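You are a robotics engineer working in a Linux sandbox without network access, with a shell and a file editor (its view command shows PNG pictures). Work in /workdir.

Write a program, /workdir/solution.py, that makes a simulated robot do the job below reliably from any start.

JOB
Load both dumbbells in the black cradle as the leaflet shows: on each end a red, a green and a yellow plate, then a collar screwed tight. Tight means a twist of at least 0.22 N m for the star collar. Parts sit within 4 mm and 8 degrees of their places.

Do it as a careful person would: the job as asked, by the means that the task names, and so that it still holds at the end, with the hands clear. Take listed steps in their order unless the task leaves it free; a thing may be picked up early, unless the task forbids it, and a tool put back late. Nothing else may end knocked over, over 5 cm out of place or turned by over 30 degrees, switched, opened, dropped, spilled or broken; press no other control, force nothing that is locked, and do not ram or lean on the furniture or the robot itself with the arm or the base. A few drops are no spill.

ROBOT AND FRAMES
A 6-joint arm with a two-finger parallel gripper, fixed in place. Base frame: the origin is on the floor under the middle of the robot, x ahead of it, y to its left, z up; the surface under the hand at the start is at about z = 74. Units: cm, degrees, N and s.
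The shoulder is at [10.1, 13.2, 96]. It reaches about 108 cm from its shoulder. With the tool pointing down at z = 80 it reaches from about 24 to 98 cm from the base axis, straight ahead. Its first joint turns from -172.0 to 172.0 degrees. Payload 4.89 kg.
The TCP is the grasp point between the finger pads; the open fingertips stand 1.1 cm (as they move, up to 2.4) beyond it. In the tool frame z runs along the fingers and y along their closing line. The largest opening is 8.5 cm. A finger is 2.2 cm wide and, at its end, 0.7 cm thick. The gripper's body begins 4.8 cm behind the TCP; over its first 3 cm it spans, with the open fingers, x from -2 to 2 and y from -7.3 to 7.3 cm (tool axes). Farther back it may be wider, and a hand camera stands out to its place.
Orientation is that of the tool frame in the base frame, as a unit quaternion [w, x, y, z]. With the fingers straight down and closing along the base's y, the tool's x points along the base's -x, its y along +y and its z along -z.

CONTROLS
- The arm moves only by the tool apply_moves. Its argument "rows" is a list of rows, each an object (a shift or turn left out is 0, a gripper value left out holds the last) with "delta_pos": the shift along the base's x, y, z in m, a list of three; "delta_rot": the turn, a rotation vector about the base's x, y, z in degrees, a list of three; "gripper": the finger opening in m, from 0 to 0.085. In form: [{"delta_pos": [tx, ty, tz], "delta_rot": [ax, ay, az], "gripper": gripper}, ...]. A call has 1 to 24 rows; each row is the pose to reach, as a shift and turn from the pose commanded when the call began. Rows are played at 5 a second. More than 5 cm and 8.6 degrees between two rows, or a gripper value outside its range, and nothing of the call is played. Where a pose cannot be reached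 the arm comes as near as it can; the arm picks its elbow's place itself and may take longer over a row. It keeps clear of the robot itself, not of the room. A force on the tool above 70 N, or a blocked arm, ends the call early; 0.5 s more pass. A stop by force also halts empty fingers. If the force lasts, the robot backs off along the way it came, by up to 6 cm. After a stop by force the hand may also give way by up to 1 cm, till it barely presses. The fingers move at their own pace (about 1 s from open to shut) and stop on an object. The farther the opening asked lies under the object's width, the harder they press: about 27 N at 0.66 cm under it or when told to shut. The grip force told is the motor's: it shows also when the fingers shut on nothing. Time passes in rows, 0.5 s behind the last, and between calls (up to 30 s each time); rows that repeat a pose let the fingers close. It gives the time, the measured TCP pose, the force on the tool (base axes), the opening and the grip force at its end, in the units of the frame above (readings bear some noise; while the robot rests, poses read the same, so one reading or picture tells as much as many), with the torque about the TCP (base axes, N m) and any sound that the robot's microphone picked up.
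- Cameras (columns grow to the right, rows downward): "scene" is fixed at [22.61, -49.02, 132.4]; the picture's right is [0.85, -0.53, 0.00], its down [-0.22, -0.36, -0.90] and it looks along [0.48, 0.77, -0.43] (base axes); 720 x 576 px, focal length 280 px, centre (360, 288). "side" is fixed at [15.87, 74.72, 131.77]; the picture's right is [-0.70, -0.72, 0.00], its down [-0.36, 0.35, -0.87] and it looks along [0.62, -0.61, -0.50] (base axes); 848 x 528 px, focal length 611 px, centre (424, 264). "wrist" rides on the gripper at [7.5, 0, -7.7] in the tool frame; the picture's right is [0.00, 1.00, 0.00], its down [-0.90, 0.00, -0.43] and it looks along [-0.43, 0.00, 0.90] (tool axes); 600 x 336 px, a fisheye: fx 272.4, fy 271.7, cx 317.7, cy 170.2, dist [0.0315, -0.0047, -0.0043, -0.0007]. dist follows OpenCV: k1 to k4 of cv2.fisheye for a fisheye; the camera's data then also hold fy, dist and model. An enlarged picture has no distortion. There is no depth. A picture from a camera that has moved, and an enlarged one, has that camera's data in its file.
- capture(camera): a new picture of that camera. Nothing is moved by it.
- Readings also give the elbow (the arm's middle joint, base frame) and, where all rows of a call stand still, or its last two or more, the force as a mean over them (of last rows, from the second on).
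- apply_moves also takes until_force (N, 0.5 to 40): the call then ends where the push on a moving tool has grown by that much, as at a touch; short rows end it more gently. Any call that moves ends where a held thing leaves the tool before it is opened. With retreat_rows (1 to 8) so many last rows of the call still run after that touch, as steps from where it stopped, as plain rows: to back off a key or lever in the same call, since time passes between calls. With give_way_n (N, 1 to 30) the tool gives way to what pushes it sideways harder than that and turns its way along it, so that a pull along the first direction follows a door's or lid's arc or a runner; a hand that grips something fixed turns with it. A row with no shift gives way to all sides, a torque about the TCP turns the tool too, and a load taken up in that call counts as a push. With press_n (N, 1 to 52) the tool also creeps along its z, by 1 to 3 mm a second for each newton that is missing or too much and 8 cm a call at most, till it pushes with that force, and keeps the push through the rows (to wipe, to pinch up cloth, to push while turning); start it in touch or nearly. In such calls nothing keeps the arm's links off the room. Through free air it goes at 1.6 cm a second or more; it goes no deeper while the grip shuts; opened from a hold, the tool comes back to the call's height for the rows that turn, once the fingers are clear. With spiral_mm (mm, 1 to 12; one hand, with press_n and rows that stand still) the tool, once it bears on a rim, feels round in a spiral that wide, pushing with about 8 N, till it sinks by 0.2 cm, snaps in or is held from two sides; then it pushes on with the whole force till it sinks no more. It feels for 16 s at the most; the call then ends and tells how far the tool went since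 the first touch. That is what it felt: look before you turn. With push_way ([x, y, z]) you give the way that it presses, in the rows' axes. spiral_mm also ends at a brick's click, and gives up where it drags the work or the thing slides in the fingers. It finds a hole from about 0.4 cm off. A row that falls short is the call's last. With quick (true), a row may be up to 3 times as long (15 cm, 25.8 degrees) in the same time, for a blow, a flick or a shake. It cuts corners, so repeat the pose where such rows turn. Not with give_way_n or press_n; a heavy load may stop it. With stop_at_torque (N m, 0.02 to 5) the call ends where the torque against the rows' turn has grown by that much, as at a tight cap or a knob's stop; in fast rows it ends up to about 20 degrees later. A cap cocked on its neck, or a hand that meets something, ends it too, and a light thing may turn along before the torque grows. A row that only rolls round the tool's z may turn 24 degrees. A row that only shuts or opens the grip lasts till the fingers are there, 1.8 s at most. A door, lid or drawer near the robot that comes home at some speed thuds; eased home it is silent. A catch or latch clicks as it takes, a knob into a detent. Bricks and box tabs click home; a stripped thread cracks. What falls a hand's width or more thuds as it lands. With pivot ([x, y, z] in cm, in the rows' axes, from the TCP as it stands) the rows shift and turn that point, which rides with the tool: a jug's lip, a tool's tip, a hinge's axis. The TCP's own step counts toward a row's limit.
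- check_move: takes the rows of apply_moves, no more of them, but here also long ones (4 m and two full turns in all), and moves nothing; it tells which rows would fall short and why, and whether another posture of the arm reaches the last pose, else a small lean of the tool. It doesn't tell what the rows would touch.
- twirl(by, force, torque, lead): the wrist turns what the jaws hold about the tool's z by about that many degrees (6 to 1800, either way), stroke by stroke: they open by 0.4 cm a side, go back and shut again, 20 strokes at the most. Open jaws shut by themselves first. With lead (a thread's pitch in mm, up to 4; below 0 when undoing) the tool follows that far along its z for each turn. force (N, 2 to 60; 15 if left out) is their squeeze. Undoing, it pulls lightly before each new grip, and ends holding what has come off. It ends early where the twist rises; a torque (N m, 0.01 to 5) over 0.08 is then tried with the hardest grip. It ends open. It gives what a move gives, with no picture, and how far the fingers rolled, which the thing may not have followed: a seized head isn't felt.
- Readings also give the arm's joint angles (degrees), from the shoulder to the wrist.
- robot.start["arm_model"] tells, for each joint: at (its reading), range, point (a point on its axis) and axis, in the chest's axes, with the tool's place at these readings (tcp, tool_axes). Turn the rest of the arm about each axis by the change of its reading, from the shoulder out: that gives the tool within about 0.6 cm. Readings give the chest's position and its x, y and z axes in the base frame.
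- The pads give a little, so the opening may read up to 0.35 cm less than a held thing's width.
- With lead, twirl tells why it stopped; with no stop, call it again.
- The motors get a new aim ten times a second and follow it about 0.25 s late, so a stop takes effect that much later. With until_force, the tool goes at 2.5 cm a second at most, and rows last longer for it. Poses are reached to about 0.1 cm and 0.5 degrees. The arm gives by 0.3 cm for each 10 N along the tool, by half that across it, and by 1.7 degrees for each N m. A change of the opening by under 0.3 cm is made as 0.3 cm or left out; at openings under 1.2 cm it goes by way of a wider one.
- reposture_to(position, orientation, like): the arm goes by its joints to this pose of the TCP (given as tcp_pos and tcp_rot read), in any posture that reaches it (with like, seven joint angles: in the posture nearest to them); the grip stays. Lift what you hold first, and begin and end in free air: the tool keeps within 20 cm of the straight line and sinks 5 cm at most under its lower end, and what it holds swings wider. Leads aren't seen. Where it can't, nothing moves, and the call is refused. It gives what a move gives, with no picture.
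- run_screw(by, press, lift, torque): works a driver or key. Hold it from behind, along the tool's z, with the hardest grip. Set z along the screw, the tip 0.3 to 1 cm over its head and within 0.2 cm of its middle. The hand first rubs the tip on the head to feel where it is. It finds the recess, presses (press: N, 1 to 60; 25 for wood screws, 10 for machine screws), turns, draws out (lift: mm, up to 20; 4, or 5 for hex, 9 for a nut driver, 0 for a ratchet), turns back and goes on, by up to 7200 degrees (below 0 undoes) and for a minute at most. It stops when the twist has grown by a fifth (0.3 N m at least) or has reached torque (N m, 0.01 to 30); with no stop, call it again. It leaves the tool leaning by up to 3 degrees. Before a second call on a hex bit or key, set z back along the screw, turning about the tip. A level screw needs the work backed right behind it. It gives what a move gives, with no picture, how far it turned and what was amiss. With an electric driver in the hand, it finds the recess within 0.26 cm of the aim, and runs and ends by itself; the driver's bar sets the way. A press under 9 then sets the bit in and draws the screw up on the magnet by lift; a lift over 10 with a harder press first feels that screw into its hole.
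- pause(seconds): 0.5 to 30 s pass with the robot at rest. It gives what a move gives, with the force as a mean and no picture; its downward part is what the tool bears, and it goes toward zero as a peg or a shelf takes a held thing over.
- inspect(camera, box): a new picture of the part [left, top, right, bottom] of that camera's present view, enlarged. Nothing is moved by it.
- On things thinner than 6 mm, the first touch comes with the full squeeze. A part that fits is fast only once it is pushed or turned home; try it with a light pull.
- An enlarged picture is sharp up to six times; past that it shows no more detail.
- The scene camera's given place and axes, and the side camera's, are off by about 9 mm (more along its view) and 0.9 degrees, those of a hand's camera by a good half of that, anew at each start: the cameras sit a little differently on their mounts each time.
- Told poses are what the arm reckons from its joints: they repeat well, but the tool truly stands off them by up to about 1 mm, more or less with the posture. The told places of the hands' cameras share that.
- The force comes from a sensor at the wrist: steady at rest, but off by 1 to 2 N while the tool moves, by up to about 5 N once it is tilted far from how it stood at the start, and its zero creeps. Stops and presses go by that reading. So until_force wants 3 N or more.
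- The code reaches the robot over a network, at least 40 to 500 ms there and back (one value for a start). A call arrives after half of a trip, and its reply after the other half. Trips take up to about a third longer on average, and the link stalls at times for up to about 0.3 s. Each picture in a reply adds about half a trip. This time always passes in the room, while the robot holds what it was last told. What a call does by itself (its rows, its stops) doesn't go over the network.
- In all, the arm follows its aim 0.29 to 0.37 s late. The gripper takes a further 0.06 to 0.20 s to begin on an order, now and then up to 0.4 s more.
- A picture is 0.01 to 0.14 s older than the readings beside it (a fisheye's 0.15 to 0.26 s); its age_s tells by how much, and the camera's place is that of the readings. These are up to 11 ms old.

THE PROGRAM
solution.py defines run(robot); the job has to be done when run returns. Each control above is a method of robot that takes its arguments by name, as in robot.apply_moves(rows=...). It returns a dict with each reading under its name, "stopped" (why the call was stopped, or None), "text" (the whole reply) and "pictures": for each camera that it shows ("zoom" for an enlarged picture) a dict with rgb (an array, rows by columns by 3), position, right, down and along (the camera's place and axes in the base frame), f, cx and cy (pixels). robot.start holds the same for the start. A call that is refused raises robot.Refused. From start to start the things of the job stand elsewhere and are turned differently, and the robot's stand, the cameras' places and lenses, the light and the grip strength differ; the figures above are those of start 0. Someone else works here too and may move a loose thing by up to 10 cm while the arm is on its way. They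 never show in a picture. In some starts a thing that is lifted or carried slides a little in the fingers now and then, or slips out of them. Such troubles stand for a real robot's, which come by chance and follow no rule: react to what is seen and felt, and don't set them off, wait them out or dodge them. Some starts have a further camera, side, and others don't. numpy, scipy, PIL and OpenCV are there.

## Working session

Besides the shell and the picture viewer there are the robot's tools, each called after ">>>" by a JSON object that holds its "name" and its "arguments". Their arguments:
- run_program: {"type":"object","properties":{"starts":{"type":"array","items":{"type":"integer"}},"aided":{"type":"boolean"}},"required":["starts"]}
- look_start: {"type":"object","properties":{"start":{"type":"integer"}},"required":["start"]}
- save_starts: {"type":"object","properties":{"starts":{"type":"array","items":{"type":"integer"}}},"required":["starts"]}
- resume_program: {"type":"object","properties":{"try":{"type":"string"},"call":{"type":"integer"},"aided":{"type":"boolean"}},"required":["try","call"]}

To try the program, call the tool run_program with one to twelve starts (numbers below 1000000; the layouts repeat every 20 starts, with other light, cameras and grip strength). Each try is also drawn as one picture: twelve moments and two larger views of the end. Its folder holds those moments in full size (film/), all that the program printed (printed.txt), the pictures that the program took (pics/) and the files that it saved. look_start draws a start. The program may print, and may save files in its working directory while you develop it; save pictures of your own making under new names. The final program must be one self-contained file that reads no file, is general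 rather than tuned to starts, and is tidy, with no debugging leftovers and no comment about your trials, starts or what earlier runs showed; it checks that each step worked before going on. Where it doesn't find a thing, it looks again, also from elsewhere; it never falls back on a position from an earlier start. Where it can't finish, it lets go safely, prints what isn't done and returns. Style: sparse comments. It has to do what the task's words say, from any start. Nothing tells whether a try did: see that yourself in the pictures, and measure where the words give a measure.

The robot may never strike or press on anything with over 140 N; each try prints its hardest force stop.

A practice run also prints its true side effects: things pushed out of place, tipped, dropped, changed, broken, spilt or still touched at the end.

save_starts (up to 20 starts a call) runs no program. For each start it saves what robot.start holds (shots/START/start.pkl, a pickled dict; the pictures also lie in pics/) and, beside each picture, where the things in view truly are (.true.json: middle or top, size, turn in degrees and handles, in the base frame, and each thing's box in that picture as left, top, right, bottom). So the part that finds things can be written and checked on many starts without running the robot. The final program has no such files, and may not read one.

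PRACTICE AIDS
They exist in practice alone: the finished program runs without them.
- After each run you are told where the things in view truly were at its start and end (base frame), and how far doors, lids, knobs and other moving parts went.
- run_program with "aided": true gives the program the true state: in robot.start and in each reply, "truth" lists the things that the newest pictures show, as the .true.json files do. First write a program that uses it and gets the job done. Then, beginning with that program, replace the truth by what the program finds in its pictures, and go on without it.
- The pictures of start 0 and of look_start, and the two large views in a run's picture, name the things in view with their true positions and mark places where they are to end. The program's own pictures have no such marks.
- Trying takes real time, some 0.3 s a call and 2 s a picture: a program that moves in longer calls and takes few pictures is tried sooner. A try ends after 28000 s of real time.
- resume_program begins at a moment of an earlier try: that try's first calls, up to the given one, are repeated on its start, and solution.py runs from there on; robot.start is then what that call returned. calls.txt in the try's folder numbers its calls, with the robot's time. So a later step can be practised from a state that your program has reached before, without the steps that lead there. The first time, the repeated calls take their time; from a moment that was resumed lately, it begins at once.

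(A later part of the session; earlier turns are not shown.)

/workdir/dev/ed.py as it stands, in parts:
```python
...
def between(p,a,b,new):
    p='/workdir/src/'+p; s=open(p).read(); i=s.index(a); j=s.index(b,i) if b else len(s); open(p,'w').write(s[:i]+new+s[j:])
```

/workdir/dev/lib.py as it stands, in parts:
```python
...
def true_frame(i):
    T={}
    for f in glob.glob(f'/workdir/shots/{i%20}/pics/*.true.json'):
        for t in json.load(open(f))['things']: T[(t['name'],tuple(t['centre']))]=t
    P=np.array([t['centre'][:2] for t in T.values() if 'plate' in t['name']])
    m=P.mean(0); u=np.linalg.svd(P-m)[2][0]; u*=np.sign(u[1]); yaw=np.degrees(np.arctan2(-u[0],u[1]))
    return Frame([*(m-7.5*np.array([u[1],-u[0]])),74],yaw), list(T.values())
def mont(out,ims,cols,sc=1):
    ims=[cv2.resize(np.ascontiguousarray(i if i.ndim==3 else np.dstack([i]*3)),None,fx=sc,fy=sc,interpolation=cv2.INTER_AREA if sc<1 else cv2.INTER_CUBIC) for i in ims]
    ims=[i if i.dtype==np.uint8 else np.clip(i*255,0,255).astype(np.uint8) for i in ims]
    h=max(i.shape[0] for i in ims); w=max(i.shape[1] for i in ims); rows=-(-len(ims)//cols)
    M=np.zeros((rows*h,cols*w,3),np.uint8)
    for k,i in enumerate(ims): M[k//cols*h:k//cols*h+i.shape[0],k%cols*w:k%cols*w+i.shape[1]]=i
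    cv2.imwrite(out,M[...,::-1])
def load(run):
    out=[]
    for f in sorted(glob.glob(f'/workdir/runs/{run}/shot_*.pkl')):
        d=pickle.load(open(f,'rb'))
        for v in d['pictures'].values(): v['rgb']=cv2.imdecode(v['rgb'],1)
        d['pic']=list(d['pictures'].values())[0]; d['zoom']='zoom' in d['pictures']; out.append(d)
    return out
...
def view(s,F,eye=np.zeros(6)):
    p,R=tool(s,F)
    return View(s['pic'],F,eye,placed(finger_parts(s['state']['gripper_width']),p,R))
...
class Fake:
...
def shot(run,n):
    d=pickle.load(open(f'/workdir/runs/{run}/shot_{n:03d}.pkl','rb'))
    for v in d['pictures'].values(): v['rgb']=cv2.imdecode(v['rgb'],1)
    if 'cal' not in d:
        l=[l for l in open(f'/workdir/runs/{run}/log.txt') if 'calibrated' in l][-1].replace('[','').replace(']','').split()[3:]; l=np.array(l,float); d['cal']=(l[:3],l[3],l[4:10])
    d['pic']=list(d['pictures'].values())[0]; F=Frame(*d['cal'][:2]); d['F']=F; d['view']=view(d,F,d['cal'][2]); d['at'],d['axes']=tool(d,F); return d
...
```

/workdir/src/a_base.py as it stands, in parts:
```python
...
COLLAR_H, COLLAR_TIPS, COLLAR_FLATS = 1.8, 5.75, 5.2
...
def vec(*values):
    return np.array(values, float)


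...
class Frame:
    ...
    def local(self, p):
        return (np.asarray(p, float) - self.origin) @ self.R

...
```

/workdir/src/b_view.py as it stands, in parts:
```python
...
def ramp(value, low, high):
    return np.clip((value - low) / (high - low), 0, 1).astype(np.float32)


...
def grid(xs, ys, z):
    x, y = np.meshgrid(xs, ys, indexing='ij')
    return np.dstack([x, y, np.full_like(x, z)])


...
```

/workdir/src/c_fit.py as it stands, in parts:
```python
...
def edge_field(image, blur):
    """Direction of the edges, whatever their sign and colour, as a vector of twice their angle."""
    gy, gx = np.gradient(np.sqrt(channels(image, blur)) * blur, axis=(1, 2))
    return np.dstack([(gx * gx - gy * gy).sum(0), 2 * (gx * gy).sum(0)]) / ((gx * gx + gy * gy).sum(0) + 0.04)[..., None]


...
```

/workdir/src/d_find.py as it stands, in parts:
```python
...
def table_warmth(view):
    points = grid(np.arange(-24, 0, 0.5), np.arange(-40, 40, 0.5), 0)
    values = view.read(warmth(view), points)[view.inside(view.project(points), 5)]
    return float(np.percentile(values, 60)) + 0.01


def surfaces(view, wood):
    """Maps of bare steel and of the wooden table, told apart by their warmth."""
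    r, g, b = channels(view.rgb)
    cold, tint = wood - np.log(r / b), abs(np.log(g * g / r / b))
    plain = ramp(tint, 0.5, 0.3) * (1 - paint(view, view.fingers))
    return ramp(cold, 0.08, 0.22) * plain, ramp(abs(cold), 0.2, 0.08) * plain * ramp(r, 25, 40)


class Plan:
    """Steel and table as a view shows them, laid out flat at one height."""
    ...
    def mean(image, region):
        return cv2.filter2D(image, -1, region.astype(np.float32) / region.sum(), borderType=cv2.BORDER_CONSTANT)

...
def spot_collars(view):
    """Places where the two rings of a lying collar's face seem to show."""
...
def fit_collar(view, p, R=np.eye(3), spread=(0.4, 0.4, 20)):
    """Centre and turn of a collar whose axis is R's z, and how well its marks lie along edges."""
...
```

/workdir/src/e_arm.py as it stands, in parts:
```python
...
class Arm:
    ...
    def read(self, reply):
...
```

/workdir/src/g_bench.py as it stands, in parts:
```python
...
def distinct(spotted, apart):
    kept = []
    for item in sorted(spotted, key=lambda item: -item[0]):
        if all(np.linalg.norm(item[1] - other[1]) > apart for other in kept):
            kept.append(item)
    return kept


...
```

```bash
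cd /workdir; cat dev/lib.py dev/t24.py dev/ex10.py dev/ed.py; ls runs; nproc
```

```text
import glob,json,pickle,sys,time,os
for _f in sorted(glob.glob('/workdir/src/[a-y]_*.py')): exec(compile(open(_f).read(),_f,'exec'))
np.set_printoptions(precision=2,suppress=True,linewidth=170)
def true_frame(i):
    T={}
    for f in glob.glob(f'/workdir/shots/{i%20}/pics/*.true.json'):
        for t in json.load(open(f))['things']: T[(t['name'],tuple(t['centre']))]=t
    P=np.array([t['centre'][:2] for t in T.values() if 'plate' in t['name']])
    m=P.mean(0); u=np.linalg.svd(P-m)[2][0]; u*=np.sign(u[1]); yaw=np.degrees(np.arctan2(-u[0],u[1]))
    return Frame([*(m-7.5*np.array([u[1],-u[0]])),74],yaw), list(T.values())
def mont(out,ims,cols,sc=1):
    ims=[cv2.resize(np.ascontiguousarray(i if i.ndim==3 else np.dstack([i]*3)),None,fx=sc,fy=sc,interpolation=cv2.INTER_AREA if sc<1 else cv2.INTER_CUBIC) for i in ims]
    ims=[i if i.dtype==np.uint8 else np.clip(i*255,0,255).astype(np.uint8) for i in ims]
    h=max(i.shape[0] for i in ims); w=max(i.shape[1] for i in ims); rows=-(-len(ims)//cols)
    M=np.zeros((rows*h,cols*w,3),np.uint8)
    for k,i in enumerate(ims): M[k//cols*h:k//cols*h+i.shape[0],k%cols*w:k%cols*w+i.shape[1]]=i
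    cv2.imwrite(out,M[...,::-1])
def load(run):
    out=[]
    for f in sorted(glob.glob(f'/workdir/runs/{run}/shot_*.pkl')):
        d=pickle.load(open(f,'rb'))
        for v in d['pictures'].values(): v['rgb']=cv2.imdecode(v['rgb'],1)
        d['pic']=list(d['pictures'].values())[0]; d['zoom']='zoom' in d['pictures']; out.append(d)
    return out
SURVEY=[1,2,3,5,6,8,9,10,11,12,14,15]
def tool(s,F):
    w,x,y,z=s['state']['tcp_rot']
    return F.local(s['state']['tcp_pos']),F.R.T@Rotation.from_quat([x,y,z,w]).as_matrix()
def view(s,F,eye=np.zeros(6)):
    p,R=tool(s,F)
    return View(s['pic'],F,eye,placed(finger_parts(s['state']['gripper_width']),p,R))
def draw(v,parts,cover=(),col=(255,0,255),img=None,sc=1):
    img=cv2.resize(v.rgb,None,fx=sc,fy=sc,interpolation=cv2.INTER_CUBIC) if img is None else img
    for p in outline(v,parts,cover,gap=3/sc)[4]:
        q=np.round((p+.5)*sc-.5).astype(int); img[q[1],q[0]]=col
    return img
def note(*a): pass
class Fake:
    def __init__(s,i): s.start=pickle.load(open(f'/workdir/shots/{i}/start.pkl','rb'))
def shot(run,n):
    d=pickle.load(open(f'/workdir/runs/{run}/shot_{n:03d}.pkl','rb'))
    for v in d['pictures'].values(): v['rgb']=cv2.imdecode(v['rgb'],1)
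    if 'cal' not in d:
        l=[l for l in open(f'/workdir/runs/{run}/log.txt') if 'calibrated' in l][-1].replace('[','').replace(']','').split()[3:]; l=np.array(l,float); d['cal']=(l[:3],l[3],l[4:10])
    d['pic']=list(d['pictures'].values())[0]; F=Frame(*d['cal'][:2]); d['F']=F; d['view']=view(d,F,d['cal'][2]); d['at'],d['axes']=tool(d,F); return d
def shots(run,tag):
    return [int(l.split()[3]) for l in open(f'/workdir/runs/{run}/log.txt') if ' shot ' in l and tag in l]
def wood_of(run): return table_warmth(shot(run,10)['view'])
exec(open('/workdir/dev/lib.py').read())
t0=time.time(); nv=0
for run in ['013_start9','013_start5']+['015_start%d'%i for i in(0,4,6,7,13,16,17)]+['017_start3']:
    ss=[shot(run,n) for n in(6,7,9,10,11) if n!=7 or True]; F=shot(run,12)['F']; eye=shot(run,12)['cal'][2]
    ss=[s for s in [shot(run,n) for n in range(6,12)] if not s['zoom']]
    T={tuple(t['centre']) for s in ss for t in s['truth'] if 'collar' in t['name']}; T=[F.local(t) for t in T]
    best=np.zeros(len(T)); err=np.zeros(len(T)); false=[]
    for s in ss:
        v=view(s,F,eye); nv+=1
        for p in spot_collars(v):
            p,yaw,f=fit_collar(v,p)
            d=[np.linalg.norm((p-t)[:2]) for t in T]
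            if min(d)<1.5:
                k=np.argmin(d)
                if f>best[k]: best[k]=f; err[k]=min(d)
            else: false.append((round(f,2),*p[:2].round().astype(int).tolist()))
    print(run,best,err,sorted(false)[::-1][:3])
print((time.time()-t0)/nv)
for run in('015_start0','015_start4','015_start16'):
    for n in shots(run,'collar_in_hand'):
        s=shot(run,n); v=s['view']; hold=collar_hold(55)
        up=Z@hand(0,55); R=s['axes']@np.array([Y,np.cross(up,Y),up]).T
        T=[(s['F'].local(t['centre'])-s['at'])@s['axes'] for t in s['truth'] if 'collar' in t['name'] and np.linalg.norm(s['F'].local(t['centre'])-s['at'])<3]
        if not T: continue
        out=[]
        for k in range(2):
            h=hold+k*0.6*np.cross(up,Y)
            p,x,f=fit_collar(v,s['at']+s['axes']@h,R,(0.1,0.5,6))
            out+=[((p-s['at'])@s['axes']-T[0])@np.array([Y,np.cross(up,Y),up]).T,round(x),round(f,2)]
        print(*out,'nominal',(hold-T[0])@np.array([Y,np.cross(up,Y),up]).T)
def run(robot):
    robot=SPY.attach(robot)
    job=Job(robot); arm,bench=job.arm,job.bench
    bench.locate(list(robot.start['pictures'].values()))
    rng=np.random.default_rng(int(arm.frame.origin[0]*1000)%9999)
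    def drop(name,h,step):
        for cam in('wrist','scene'):
            robot.capture(camera=cam)
            T=[(np.linalg.norm(arm.frame.local(t['centre'])-arm.at),k) for k,t in enumerate(SPY.truth) if name in t['name']]
            if T and min(T)[0]<7: break
        else: T=None
        p0=arm.p.copy(); n=int(h/step+0.5); w=arm.opening+0.8
        poses=[(p0+Z*step*(k+1),arm.R,None if k<n-1 else w) for k in range(n+2)]
        arm.play(poses); arm.sync(); arm.read(robot.pause(seconds=2))
        if T:
            t=SPY.truth[min(T)[1]]; note('DROP',t['name'],float(h),p0,'->',arm.frame.local(t['centre']),t['yaw'],t['tilt'])
        arm.go(vec(*arm.p[:2],max(arm.p[2],SAFE_Z)))
    go=arm.go
    class Got(Exception): pass
    take=job.take
    def take2(*a):
        take(*a); raise Got()
    job.take=take2
    for plate,p in list(bench.racked):
        bench.racked=[(plate,p)]+[r for r in bench.racked if r[1] is not p]; bench.stale=False
        keep=bench.racked; bench.racked=[keep[0]]
        try: job.fetch_plate(plate,(7,int(np.sign(p[1]))))
        except Got: drop('plate',rng.uniform(3,10),3)
        except Trouble as t: note('T',t); job.let_go()
        bench.racked=keep
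    for r in range(3):
        for k in range(len(bench.lying_collars)):
            try:
                if k<len(bench.lying_collars) and bench.lying_collars[k][0]<2: job.fetch_collar(k,lambda yaw: collar_options(yaw,[55],range(30,360,60)))
            except Got: drop('collar',rng.uniform(3,16),2)
            except Trouble as t: note('T',t); job.let_go()
        bench.take_stock()
    for r in range(3):
        try: job.cradle_bar(7)
        except Got: drop('bar',rng.uniform(3,12),3); bench.lying_bars=bench.lying_bars[::-1]
        except Trouble as t: note('T',t); job.let_go()
    bench.look((0,0,0),60)
def sub(p,a,b):
    p='/workdir/src/'+p; s=open(p).read(); assert s.count(a)>=1,(p,a); open(p,'w').write(s.replace(a,b))
def between(p,a,b,new):
    p='/workdir/src/'+p; s=open(p).read(); i=s.index(a); j=s.index(b,i) if b else len(s); open(p,'w').write(s[:i]+new+s[j:])
002_start10
003_start0
004_start0
005_start0
006_start0
007_start0
008_start0
009_start0
010_start0
011_start1
011_start10
011_start11
011_start12
011_start14
011_start15
011_start2
011_start3
011_start5
011_start6
011_start8
011_start9
012_start5
012_start9
013_start5
013_start9
014_start9
015_start0
015_start13
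015_start16
015_start17
015_start4
015_start5
015_start6
015_start7
016_start6
017_start16
017_start3
017_start4
017_start7
2
```

```bash
cd /workdir; sed -i "s/if not s\['zoom'\]\]/if 'zoom' not in s['pictures']]/" dev/t24.py; time python3 dev/t24.py
```

```text
013_start9 [0.57 0.61] [0.16 0.15] [(0.76, -17, 7), (0.69, -17, 7), (0.65, -22, -22)]
013_start5 [0.78 0.75] [0.11 0.12] [(0.77, -8, -29), (0.75, -18, 10), (0.65, -18, 10)]
015_start0 [0.79 0.  ] [0.05 0.  ] [(0.7, -19, -33), (0.69, -8, 32), (0.64, -8, 32)]
015_start4 [0.79 0.79] [0.18 0.18] [(0.79, -5, -34), (0.75, -5, -34), (0.59, -4, 36)]
015_start6 [0.62 0.  ] [0.19 0.  ] [(0.81, -2, -16), (0.8, -5, 12), (0.6, -2, -15)]
015_start7 [0.83 0.56] [0.04 0.26] [(0.81, -5, -23), (0.61, -6, -23), (0.58, -6, -23)]
015_start13 [0.79 0.77] [0.12 0.16] [(0.75, -6, -15), (0.66, -6, -15), (0.56, -4, 38)]
015_start16 [0.78 0.  ] [0.12 0.  ] [(0.82, -6, 20), (0.79, -7, -33), (0.64, -6, 20)]
015_start17 [0.8 0.8] [0.12 0.08] [(0.81, -5, -22), (0.7, -2, 26), (0.64, -6, -22)]
017_start3 [0.78 0.58] [0.16 0.23] [(0.79, -15, -14), (0.72, -21, 18), (0.7, -15, -13)]
0.8666127324104309
[-0.07 -0.07 -0.  ] 0 0.63 [-0.06 -0.07 -0.  ] 0 0.64 nominal [ 0.05  0.08 -0.  ]
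[-0.17 -0.14  0.07] -1 0.6 [-0.16 -0.15  0.07] 0 0.61 nominal [ 0.03 -0.08  0.07]
[ 0.07 -0.19  0.02] 0 0.61 [ 0.07 -0.19  0.02] 0 0.62 nominal [ 0.01 -0.14  0.02]
[-0.07 -0.15 -0.04] -3 0.61 [-0.07 -0.15 -0.04] -3 0.61 nominal [ 0.03 -0.07 -0.04]
[-0.13 -0.16  0.14] -2 0.6 [-0.13 -0.16  0.14] -2 0.6 nominal [ 0.   -0.12  0.14]
[-0.17 -0.07  0.05] -2 0.55 [-0.14 -0.18  0.05] -2 0.58 nominal [-0.02 -0.04  0.05]
real	0m37.007s
user	0m36.548s
sys	0m0.676s
```

```bash
cd /workdir; cat > dev/t25.py <<'E'
exec(open('/workdir/dev/lib.py').read())
for run in ['015_start0','015_start6','015_start16']:
    F=shot(run,12)['F']; eye=shot(run,12)['cal'][2]
    ss=[s for s in [shot(run,n) for n in range(6,16)] if 'zoom' not in s['pictures']]
    T={(t['name'],tuple(F.local(t['centre']).round(1))) for s in ss for t in s['truth'] if 'collar' in t['name']}; print(run,T)
    print([ (t['name'],tuple(F.local(t['centre']).round(1))) for t in true_frame(int(run.split('start')[1]))[1] if 'collar' in t['name']])
    for s in ss:
        v=view(s,F,eye)
        print('  ',s['tag'][:30],s['at'].round(),[(fit_collar(v,p)[0][:2].round(1).tolist(),round(fit_collar(v,p)[2],2)) for p in spot_collars(v)])
E
python3 dev/t25.py | sed 's/np.float64//g'
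```

```text
015_start0 {('star collar', ((13.3), (-8.8), (0.9))), ('star collar', ((-16.0), (-12.1), (0.9))), ('star collar', ((-11.8), (8.9), (0.9)))}
[('star collar', ((13.3), (-8.8), (0.9))), ('star collar', ((-11.8), (8.9), (0.9)))]
   locate/work [-11. -29.  30.] [([9.3, -49.4], 0.29), ([-18.6, -33.0], 0.7), ([10.4, 24.5], 0.29), ([0.6, -48.4], 0.33), ([-11.2, -49.0], 0.35), ([-27.2, 22.8], 0.29)]
   locate/work [ 7.  0. 30.] [([-8.0, 31.9], 0.64), ([8.3, 21.4], 0.4), ([8.5, -26.4], 0.39), ([0.7, -48.4], 0.4), ([8.9, 42.0], 0.38), ([-2.2, -48.8], 0.41)]
   locate/work [-16.  -0.  30.] [([-11.9, 9.0], 0.67), ([-18.7, -32.9], 0.63), ([-8.1, 31.8], 0.48), ([-2.7, -48.5], 0.46), ([9.1, -50.3], 0.32), ([0.7, -48.8], 0.38)]
   locate/work [-11.  29.  30.] [([-11.8, 8.9], 0.79), ([-8.0, 32.0], 0.69), ([-18.6, -32.8], 0.5), ([-2.6, -48.9], 0.51), ([10.4, -24.1], 0.33), ([0.8, -48.9], 0.55)]
   fetch_collar/bring_out_collar [-9.  9. 22.] [([-18.6, -33.0], 0.71), ([-11.8, 9.0], 0.78), ([-8.1, 31.8], 0.55), ([-2.9, -48.9], 0.42), ([-28.6, 35.4], 0.28), ([-3.1, -45.1], 0.43)]
   fetch_collar/bring_out_collar/ [-12.  10.   6.] [([-11.8, 9.0], 0.8), ([-26.1, 6.1], 0.22), ([5.9, 5.3], 0.16), ([26.9, -4.9], 0.2), ([-9.7, 3.8], 0.18), ([-2.7, 14.7], 0.0)]
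   fetch_collar/bring_out_collar [13. -9. 22.] [([13.2, -8.7], 0.57), ([7.7, 23.5], 0.42), ([7.9, -25.5], 0.33), ([1.3, -48.3], 0.38), ([-3.1, -48.4], 0.46), ([5.5, -53.7], 0.41)]
   fetch_collar/bring_out_collar/ [13. -9.  6.] [([7.7, -23.2], 0.48), ([13.4, -8.6], 0.51), ([9.7, -18.6], 0.27), ([5.7, -18.6], 0.25), ([6.0, -4.4], 0.17), ([10.3, -50.2], 0.53)]
015_start6 {('star collar', ((13.3), (-11.8), (0.9))), ('star collar', ((-16.1), (12.2), (0.9))), ('star collar', ((11.6), (11.5), (0.9)))}
[('star collar', ((13.3), (-11.8), (0.9))), ('star collar', ((11.6), (11.5), (0.9)))]
   locate/work [-11. -29.  30.] [([9.2, -49.4], 0.26), ([-11.1, -49.2], 0.37), ([-27.0, 21.6], 0.25), ([-11.0, -56.2], 0.34), ([0.8, -48.3], 0.32), ([-1.8, -15.5], 0.6)]
   locate/work [ 7.  0. 30.] [([-1.7, -15.6], 0.81), ([8.6, -26.4], 0.37), ([13.4, -12.0], 0.62), ([8.3, 21.8], 0.43), ([9.1, 42.7], 0.42), ([-5.4, 12.3], 0.41)]
   locate/work [-16.  -0.  30.] [([-1.8, -15.5], 0.58), ([-5.7, 12.2], 0.53), ([0.8, -48.9], 0.41), ([-2.7, -48.6], 0.46), ([13.3, -11.9], 0.5), ([21.1, -42.8], 0.0)]
   locate/work [-11.  29.  30.] [([-5.5, 12.1], 0.8), ([10.4, -23.9], 0.32), ([-10.4, 5.7], 0.27), ([-2.8, -48.5], 0.53), ([4.3, -49.2], 0.29), ([9.1, 30.5], 0.27)]
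   fetch_collar/bring_out_collar [ 10. -12.  22.] [([13.4, -11.9], 0.57), ([9.1, 26.8], 0.43), ([0.2, -48.5], 0.4), ([7.2, -5.5], 0.21), ([8.3, 24.0], 0.3), ([13.3, -26.5], 0.23)]
   fetch_collar/bring_out_collar/ [ 13. -12.   8.] [([-1.8, -15.6], 0.75), ([6.6, -23.1], 0.17), ([13.4, -11.8], 0.65), ([-10.9, -49.1], 0.56), ([6.5, -18.5], 0.27), ([-7.9, -53.8], 0.26)]
   fetch_collar/bring_out_collar [ 8. 12. 22.] [([-1.8, -15.5], 0.64), ([11.6, 11.3], 0.58), ([8.8, -23.6], 0.45), ([9.7, 42.8], 0.4), ([8.8, 30.8], 0.34), ([6.8, -3.3], 0.22)]
   fetch_collar/bring_out_collar/ [12. 11.  6.] [([-16.4, 12.3], 0.24), ([11.7, 11.6], 0.67), ([-2.1, 10.0], 0.11), ([-5.2, 12.5], 0.03), ([5.1, 8.1], 0.12), ([8.3, 5.5], 0.12)]
015_start16 {('star collar', ((-17.0), (-11.0), (0.9))), ('star collar', ((10.5), (12.2), (0.9))), ('star collar', ((-5.9), (-18.4), (0.9)))}
[('star collar', ((-5.9), (-18.4), (0.9))), ('star collar', ((10.5), (12.2), (0.9)))]
   locate/work [-11. -29.  30.] [([-6.0, -18.4], 0.78), ([-7.1, -33.0], 0.79), ([8.4, -49.2], 0.18), ([-27.1, 22.5], 0.27), ([-11.1, -49.3], 0.36), ([10.6, 24.6], 0.29)]
   locate/work [ 7.  0. 30.] [([-7.2, -32.8], 0.63), ([-6.0, -18.4], 0.58), ([-5.7, 20.2], 0.64), ([9.0, 42.3], 0.41), ([8.3, 21.6], 0.41), ([8.7, -26.4], 0.36)]
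   locate/work [-17.  -0.  30.] [([-6.1, -18.4], 0.63), ([-7.3, -32.8], 0.57), ([-5.9, 20.3], 0.56), ([-2.7, -48.5], 0.45), ([0.8, -48.6], 0.4), ([20.8, -42.6], 0.0)]
   locate/work [-11.  29.  30.] [([-5.6, 20.2], 0.82), ([10.0, -23.6], 0.33), ([-2.4, -48.8], 0.51), ([-10.1, 5.7], 0.28), ([0.8, -48.8], 0.53), ([-7.0, -33.2], 0.43)]
   fetch_collar/bring_out_collar [13. 12. 22.] [([7.7, -22.5], 0.51), ([-6.0, -18.4], 0.56), ([7.6, 41.1], 0.43), ([7.8, 30.1], 0.39), ([16.4, 46.1], 0.31), ([-6.6, -29.6], 0.41)]
   fetch_collar/bring_out_collar/ [11. 12.  6.] [([10.4, 12.3], 0.66), ([4.9, 24.3], 0.22), ([-1.9, 19.0], 0.12), ([8.9, 18.7], 0.28), ([-18.4, 8.1], 0.01), ([7.6, -4.2], 0.13)]
   fetch_collar/bring_out_collar [ -5. -33.  22.] [([-17.2, -11.1], 0.71), ([-6.1, -18.4], 0.72), ([-11.1, -56.2], 0.33), ([-10.7, -48.9], 0.31), ([-7.1, -33.0], 0.72), ([0.4, -48.4], 0.33)]
   fetch_collar/bring_out_collar/ [ -7. -33.   6.] [([-7.3, -32.9], 0.62), ([-6.0, -18.4], 0.55), ([-10.9, -49.2], 0.39), ([-10.9, -56.1], 0.38), ([5.3, -37.8], 0.21), ([-11.2, -53.5], 0.4)]
```

```bash
cd /workdir; grep -n -A16 "^def spot_collars" runs/015_start0/solution.py; cat > dev/t26.py <<'E'
exec(open('/workdir/dev/lib.py').read())
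ims=[]
for run,n in [('015_start0',7),('015_start16',7),('015_start7',7),('015_start17',7)]:
    s=shot(run,n); ims.append(s['view'].rgb)
mont('/workdir/pics/m.png',ims,2,1.4)
E
python3 dev/t26.py
```

```text
403:def spot_collars(view, wood):
404-    """Likely collars lying on the table, as (score, position)."""
405-    plan = Plan(view, wood, 1.4)
406-    r = np.linalg.norm(plan.patch(4), axis=2)
407-    ring = plan.mean(plan.steel, (r > 1.45) & (r < 2.1))
408-    score = (ring - plan.mean(plan.steel, r < 0.6)) * plan.mean(plan.table, (r > 3.1) & (r < 4))
409-    return [(s, vec(plan.xs[i], plan.ys[j], COLLAR_H / 2)) for s, i, j in plan.peaks(score, 0.52, 6)]
410-
411-
412-def spot_bars(view, wood):
413-    """Likely bars lying on the table, as (score, position, yaw)."""
414-    plan, yaws, scores = Plan(view, wood, BAR_LYING_Z), np.arange(-90, 90, 4.0), []
415-    for yaw in yaws:
416-        x, y, _ = abs(plan.patch(15) @ rot(Z, yaw)).transpose(2, 0, 1)
417-        score = plan.mean(plan.steel, (x < 0.9) & (y < 12.5)) ** 2
418-        for side in (-1, 1):
419-            across = side * (plan.patch(15) @ rot(Z, yaw))[..., 0]
```

View /workdir/pics/m.png

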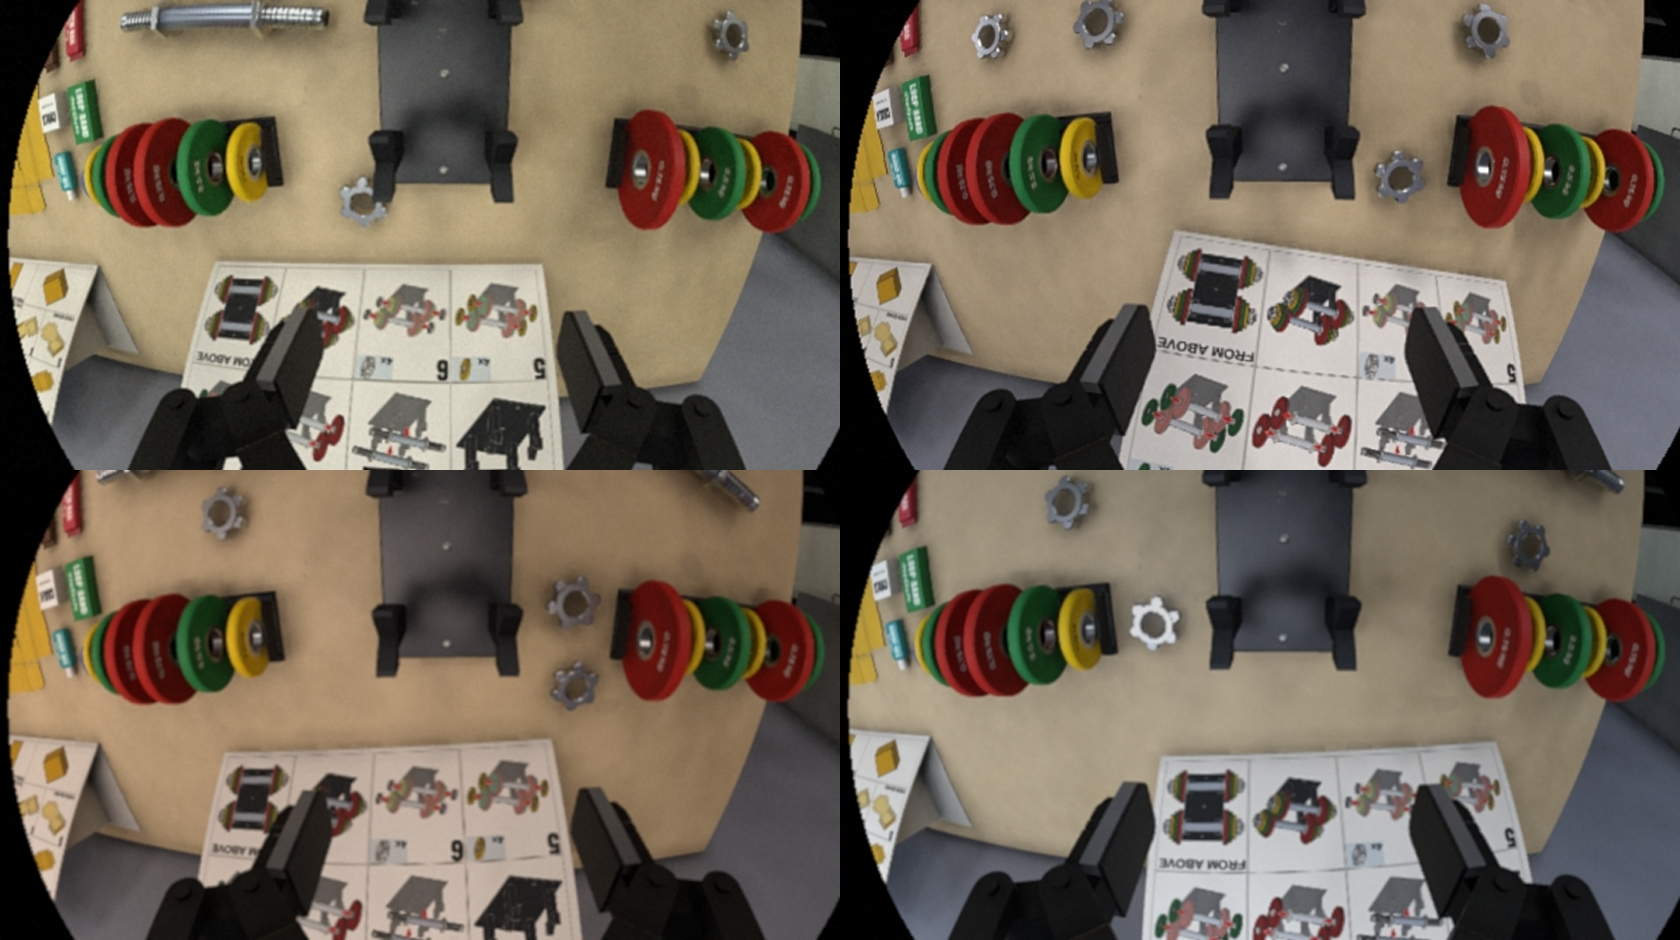

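```bash
cd /workdir; cat > /tmp/e.py <<'E'
exec(open('/workdir/dev/ed.py').read())
between('d_find.py','def spot_collars','def spot_bars','''def spot_collars(view, wood):
    """Collars that lie on the table, as (score, position, yaw): two rings of edges with wood round them."""
    cell = 0.125
    xs, ys, span = np.arange(-30, 30, cell), np.arange(-56, 50, cell), np.arange(-4, 4.01, cell)
    cells = grid(xs, ys, COLLAR_H)
    a, b = edge_field(view.read(view.rgb, cells), 1.0).transpose(2, 0, 1)
    x, y, _ = grid(span, span, 0).transpose(2, 0, 1)
    r, angle = np.hypot(x, y), np.arctan2(x, y)
    score = ramp(Plan.mean(view.read(surfaces(view, wood)[1], cells), abs(r - 3.6) < 0.4), 0.3, 0.6)
    for radius in (1.38, 2.06):
        ring = (abs(r - radius) < 0.13) / (abs(r - radius) < 0.13).sum()
        along = cv2.filter2D(a, -1, ring * np.cos(2 * angle)) + cv2.filter2D(b, -1, ring * np.sin(2 * angle))
        score = score * along.clip(0)
    tops = np.argwhere((score > 0.03) & (score == ndimage.maximum_filter(score, 33)))
    tops = sorted(tops, key=lambda top: -score[tuple(top)])[:6]
    fits = [fit_collar(view, vec(xs[i], ys[j], COLLAR_H / 2)) for i, j in tops]
    return [(found, p, yaw) for p, yaw, found in fits if found > 0.3]


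''')
E
python3 /tmp/e.py; cat > dev/t25.py <<'E'
exec(open('/workdir/dev/lib.py').read())
runs=['011_start%d'%i for i in (1,2,3,8,10,11,12,14,15)]+['013_start9','013_start5']+['015_start%d'%i for i in(0,4,6,7,13,16,17)]+['017_start3']
for run in runs:
    try:
        F=shot(run,11)['F']; eye=shot(run,11)['cal'][2]
    except Exception as e: print(run,e); continue
    ss=[s for s in [shot(run,n) for n in range(6,12)] if 'zoom' not in s['pictures']]
    vs=[view(s,F,eye) for s in ss]; wood=table_warmth(vs[2])
    sp=distinct([c for v in vs for c in spot_collars(v,wood)],4)
    print(run,len(vs),' '.join('%.2f(%d,%d)'%(c[0],*c[1][:2]) for c in sp))
E
time python3 dev/t25.py
```

```text
011_start1 [Errno 2] No such file or directory: '/workdir/runs/011_start1/log.txt'
011_start2 [Errno 2] No such file or directory: '/workdir/runs/011_start2/log.txt'
011_start3 [Errno 2] No such file or directory: '/workdir/runs/011_start3/log.txt'
011_start8 [Errno 2] No such file or directory: '/workdir/runs/011_start8/log.txt'
011_start10 [Errno 2] No such file or directory: '/workdir/runs/011_start10/log.txt'
011_start11 [Errno 2] No such file or directory: '/workdir/runs/011_start11/log.txt'
011_start12 [Errno 2] No such file or directory: '/workdir/runs/011_start12/log.txt'
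011_start14 [Errno 2] No such file or directory: '/workdir/runs/011_start14/log.txt'
011_start15 [Errno 2] No such file or directory: '/workdir/runs/011_start15/log.txt'
013_start9 4 0.76(-17,7) 0.65(-22,-22) 0.61(-1,11) 0.57(18,-10) 0.47(-3,-44) 0.46(-11,-48) 0.40(0,-48) 0.31(-17,13) 0.31(-16,-48)
013_start5 4 0.78(-11,-13) 0.77(-7,-29) 0.75(-17,9) 0.75(-3,18) 0.48(-11,-49) 0.43(0,-48) 0.35(-2,-45) 0.33(-9,-25) 0.31(6,-20)
015_start0 4 0.79(-11,8) 0.70(-18,-33) 0.69(-8,31) 0.49(13,-8) 0.48(-10,-46) 0.46(-3,-45) 0.38(0,-48)
015_start4 4 0.79(-16,-5) 0.79(-4,17) 0.79(-5,-34) 0.59(-4,35) 0.46(-11,-49) 0.39(0,-48) 0.37(-3,-45)
015_start6 4 0.81(-1,-15) 0.80(-5,12) 0.62(13,-12) 0.48(0,-44) 0.47(-3,-44) 0.46(11,11) 0.43(-10,-48) 0.31(-16,-48) 0.31(-15,17)
015_start7 4 0.83(-19,-4) 0.81(-5,-23) 0.56(5,13) 0.48(14,13) 0.47(-3,-44) 0.41(-11,-49) 0.39(0,-48) 0.37(-10,-53) 0.37(9,-49)
015_start13 4 0.79(-17,-8) 0.77(-17,6) 0.75(-5,-14) 0.56(-3,38) 0.46(-10,-48) 0.40(0,-48) 0.36(-3,-45)
015_start16 4 0.82(-5,20) 0.79(-7,-33) 0.78(-5,-18) 0.50(-11,-48) 0.48(10,12) 0.46(-3,-44) 0.41(0,-48) 0.32(-17,-48)
015_start17 4 0.81(-5,-22) 0.80(8,-13) 0.80(-17,3) 0.70(-1,25) 0.50(0,-45) 0.49(-11,-48) 0.38(-3,-45) 0.31(-16,-49)
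017_start3 4 0.79(-15,-13) 0.78(7,-11) 0.72(-20,17) 0.58(-3,34) 0.46(-11,-48) 0.44(-3,-44) 0.40(0,-48) 0.33(-10,17) 0.31(-10,4)
real	0m37.645s
user	0m37.258s
sys	0m0.623s
```

```bash
cd /workdir; cat > dev/t26.py <<'E'
exec(open('/workdir/dev/lib.py').read())
ims=[]
for run,n in [('015_start0',6),('015_start7',9)]:
    s=shot(run,n); ims.append(s['view'].rgb)
st=Fake(0).start['pictures']; ims+= [cv2.resize(st['side']['rgb'],(600,374)),st['scene']['rgb'][150:524,0:600]]
mont('/workdir/pics/m.png',ims,2,1.3)
E
python3 dev/t26.py; grep -m3 -i "out of reach" -r runs/015_start6/*.txt | cut -c1-400
```

```text
(no output)
```

View /workdir/pics/m.png

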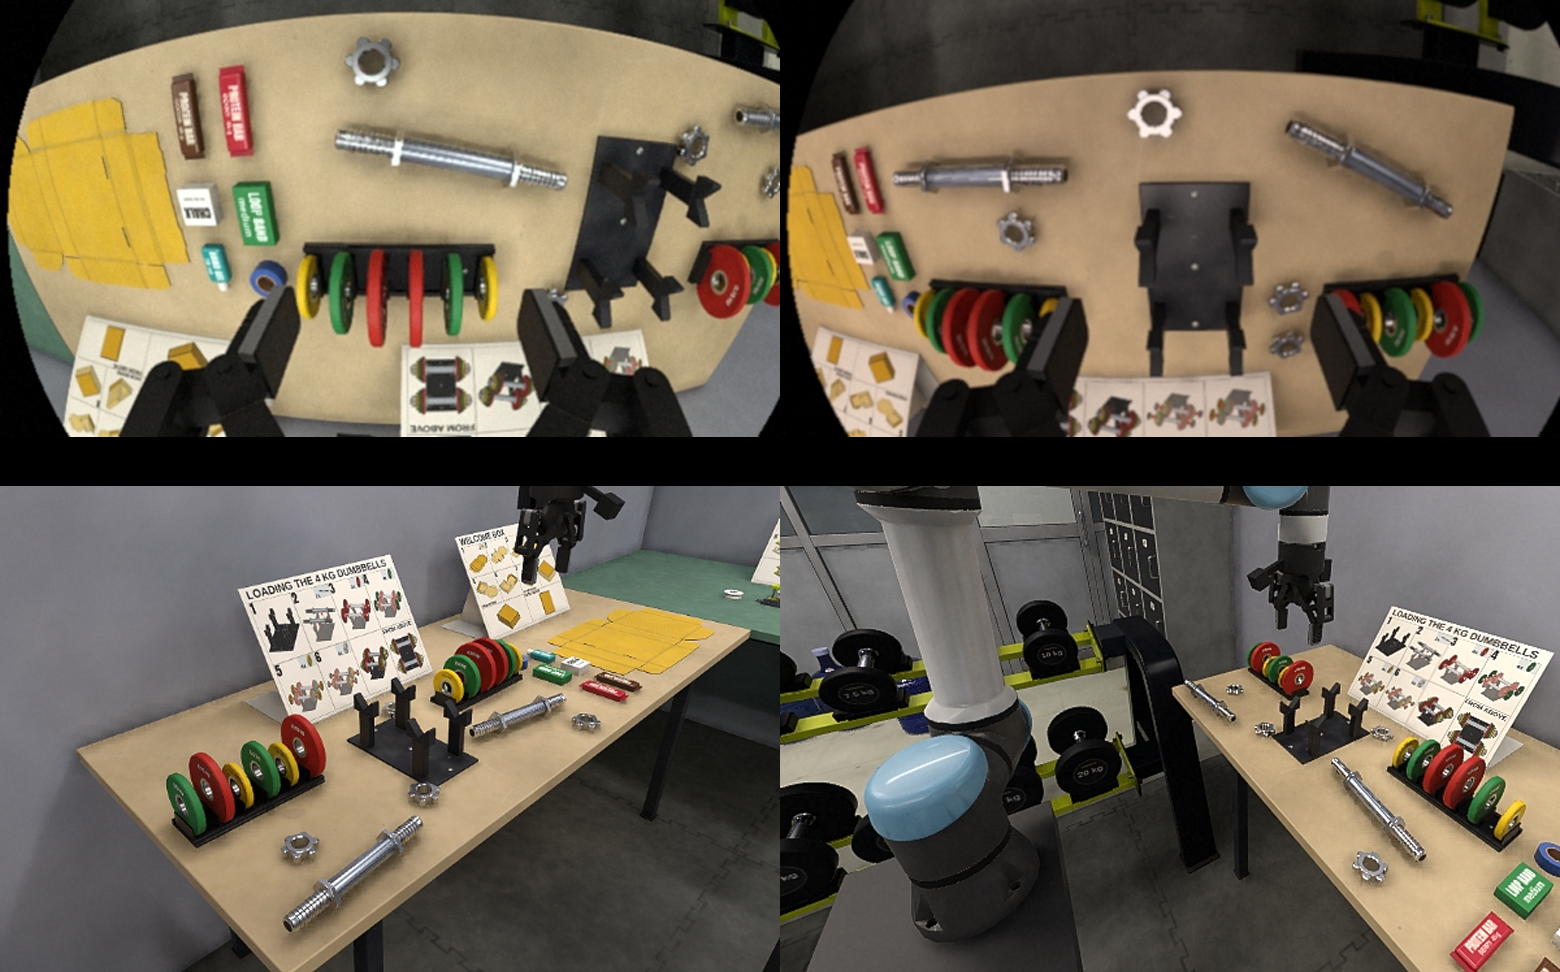

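```bash
cd /workdir; ls runs/015_start6 | grep -v shot_ | head -20; grep -il "out of reach" -r runs/016_start6 runs/015_start6 --include=*.txt --include=*.json | head; grep -ih -m2 "out of reach" runs/016_start6/*.txt | cut -c1-900; python3 - <<'E'
import pickle
s=pickle.load(open('/workdir/shots/0/start.pkl','rb')); print(s['arm_model']); print(list(s))
E
```

```text
calls.txt
film
film.png
log.txt
pics
printed.txt
replies.txt
solution.py
start.pkl
runs/016_start6/printed.txt
out of reach, approached as far as the arm can: row 4 (row 4: joint 3 at its end (1 is at the shoulder); short by 0.7 cm and 8.0 degrees)
dict_keys(['stopped', 'text', 'clock', 'tcp_pos', 'tcp_rot', 'wrist_force', 'ft_torque', 'gripper_width', 'grip_force', 'joint angles', 'elbow', 'out of reach, approached as far as the arm can', "joints allow a turn about the tool's z of", 'chest position', 'chest axes', 'pictures'])
{'at': [-17.13, 5.58, 0.0, 90.22, 95.81, 90.0, -17.1], 'range': [[-170.0, 170.0], [-95.0, 112.0], [0.0, 0.0], [2.0, 164.0], [-66.0, 273.0], [-170.0, 170.0], [-175.0, 175.0]], 'point': [[6.0, 0.0, 0.0], [10.06, 13.19, 0.0], [10.06, 13.19, 0.0], [10.15, -0.55, 42.3], [47.42, -12.03, 38.33], [51.16, 0.1, 38.33], [60.72, -2.84, 28.34]], 'axis': [[0.0, 0.0, 1.0], [0.2945, 0.9556, 0.0], [0.0, 0.0, 0.0], [0.2945, 0.9556, 0.0], [-0.2945, -0.9556, 0.0], [-0.9556, 0.2945, -0.0001], [0.0001, 0.0, -1.0]], 'slides': [False, False, False, False, False, False, False], 'tcp': [60.72, -2.84, 14.13], 'tool_axes': [[-1.0, 0.0004, -0.0001], [0.0004, 1.0, 0.0], [0.0001, 0.0, -1.0]]}
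['stopped', 'text', 'clock', 'tcp_pos', 'tcp_rot', 'wrist_force', 'ft_torque', 'gripper_width', 'grip_force', 'joint angles', 'elbow', 'chest position', 'chest axes', 'pictures', 'arm_model']
```

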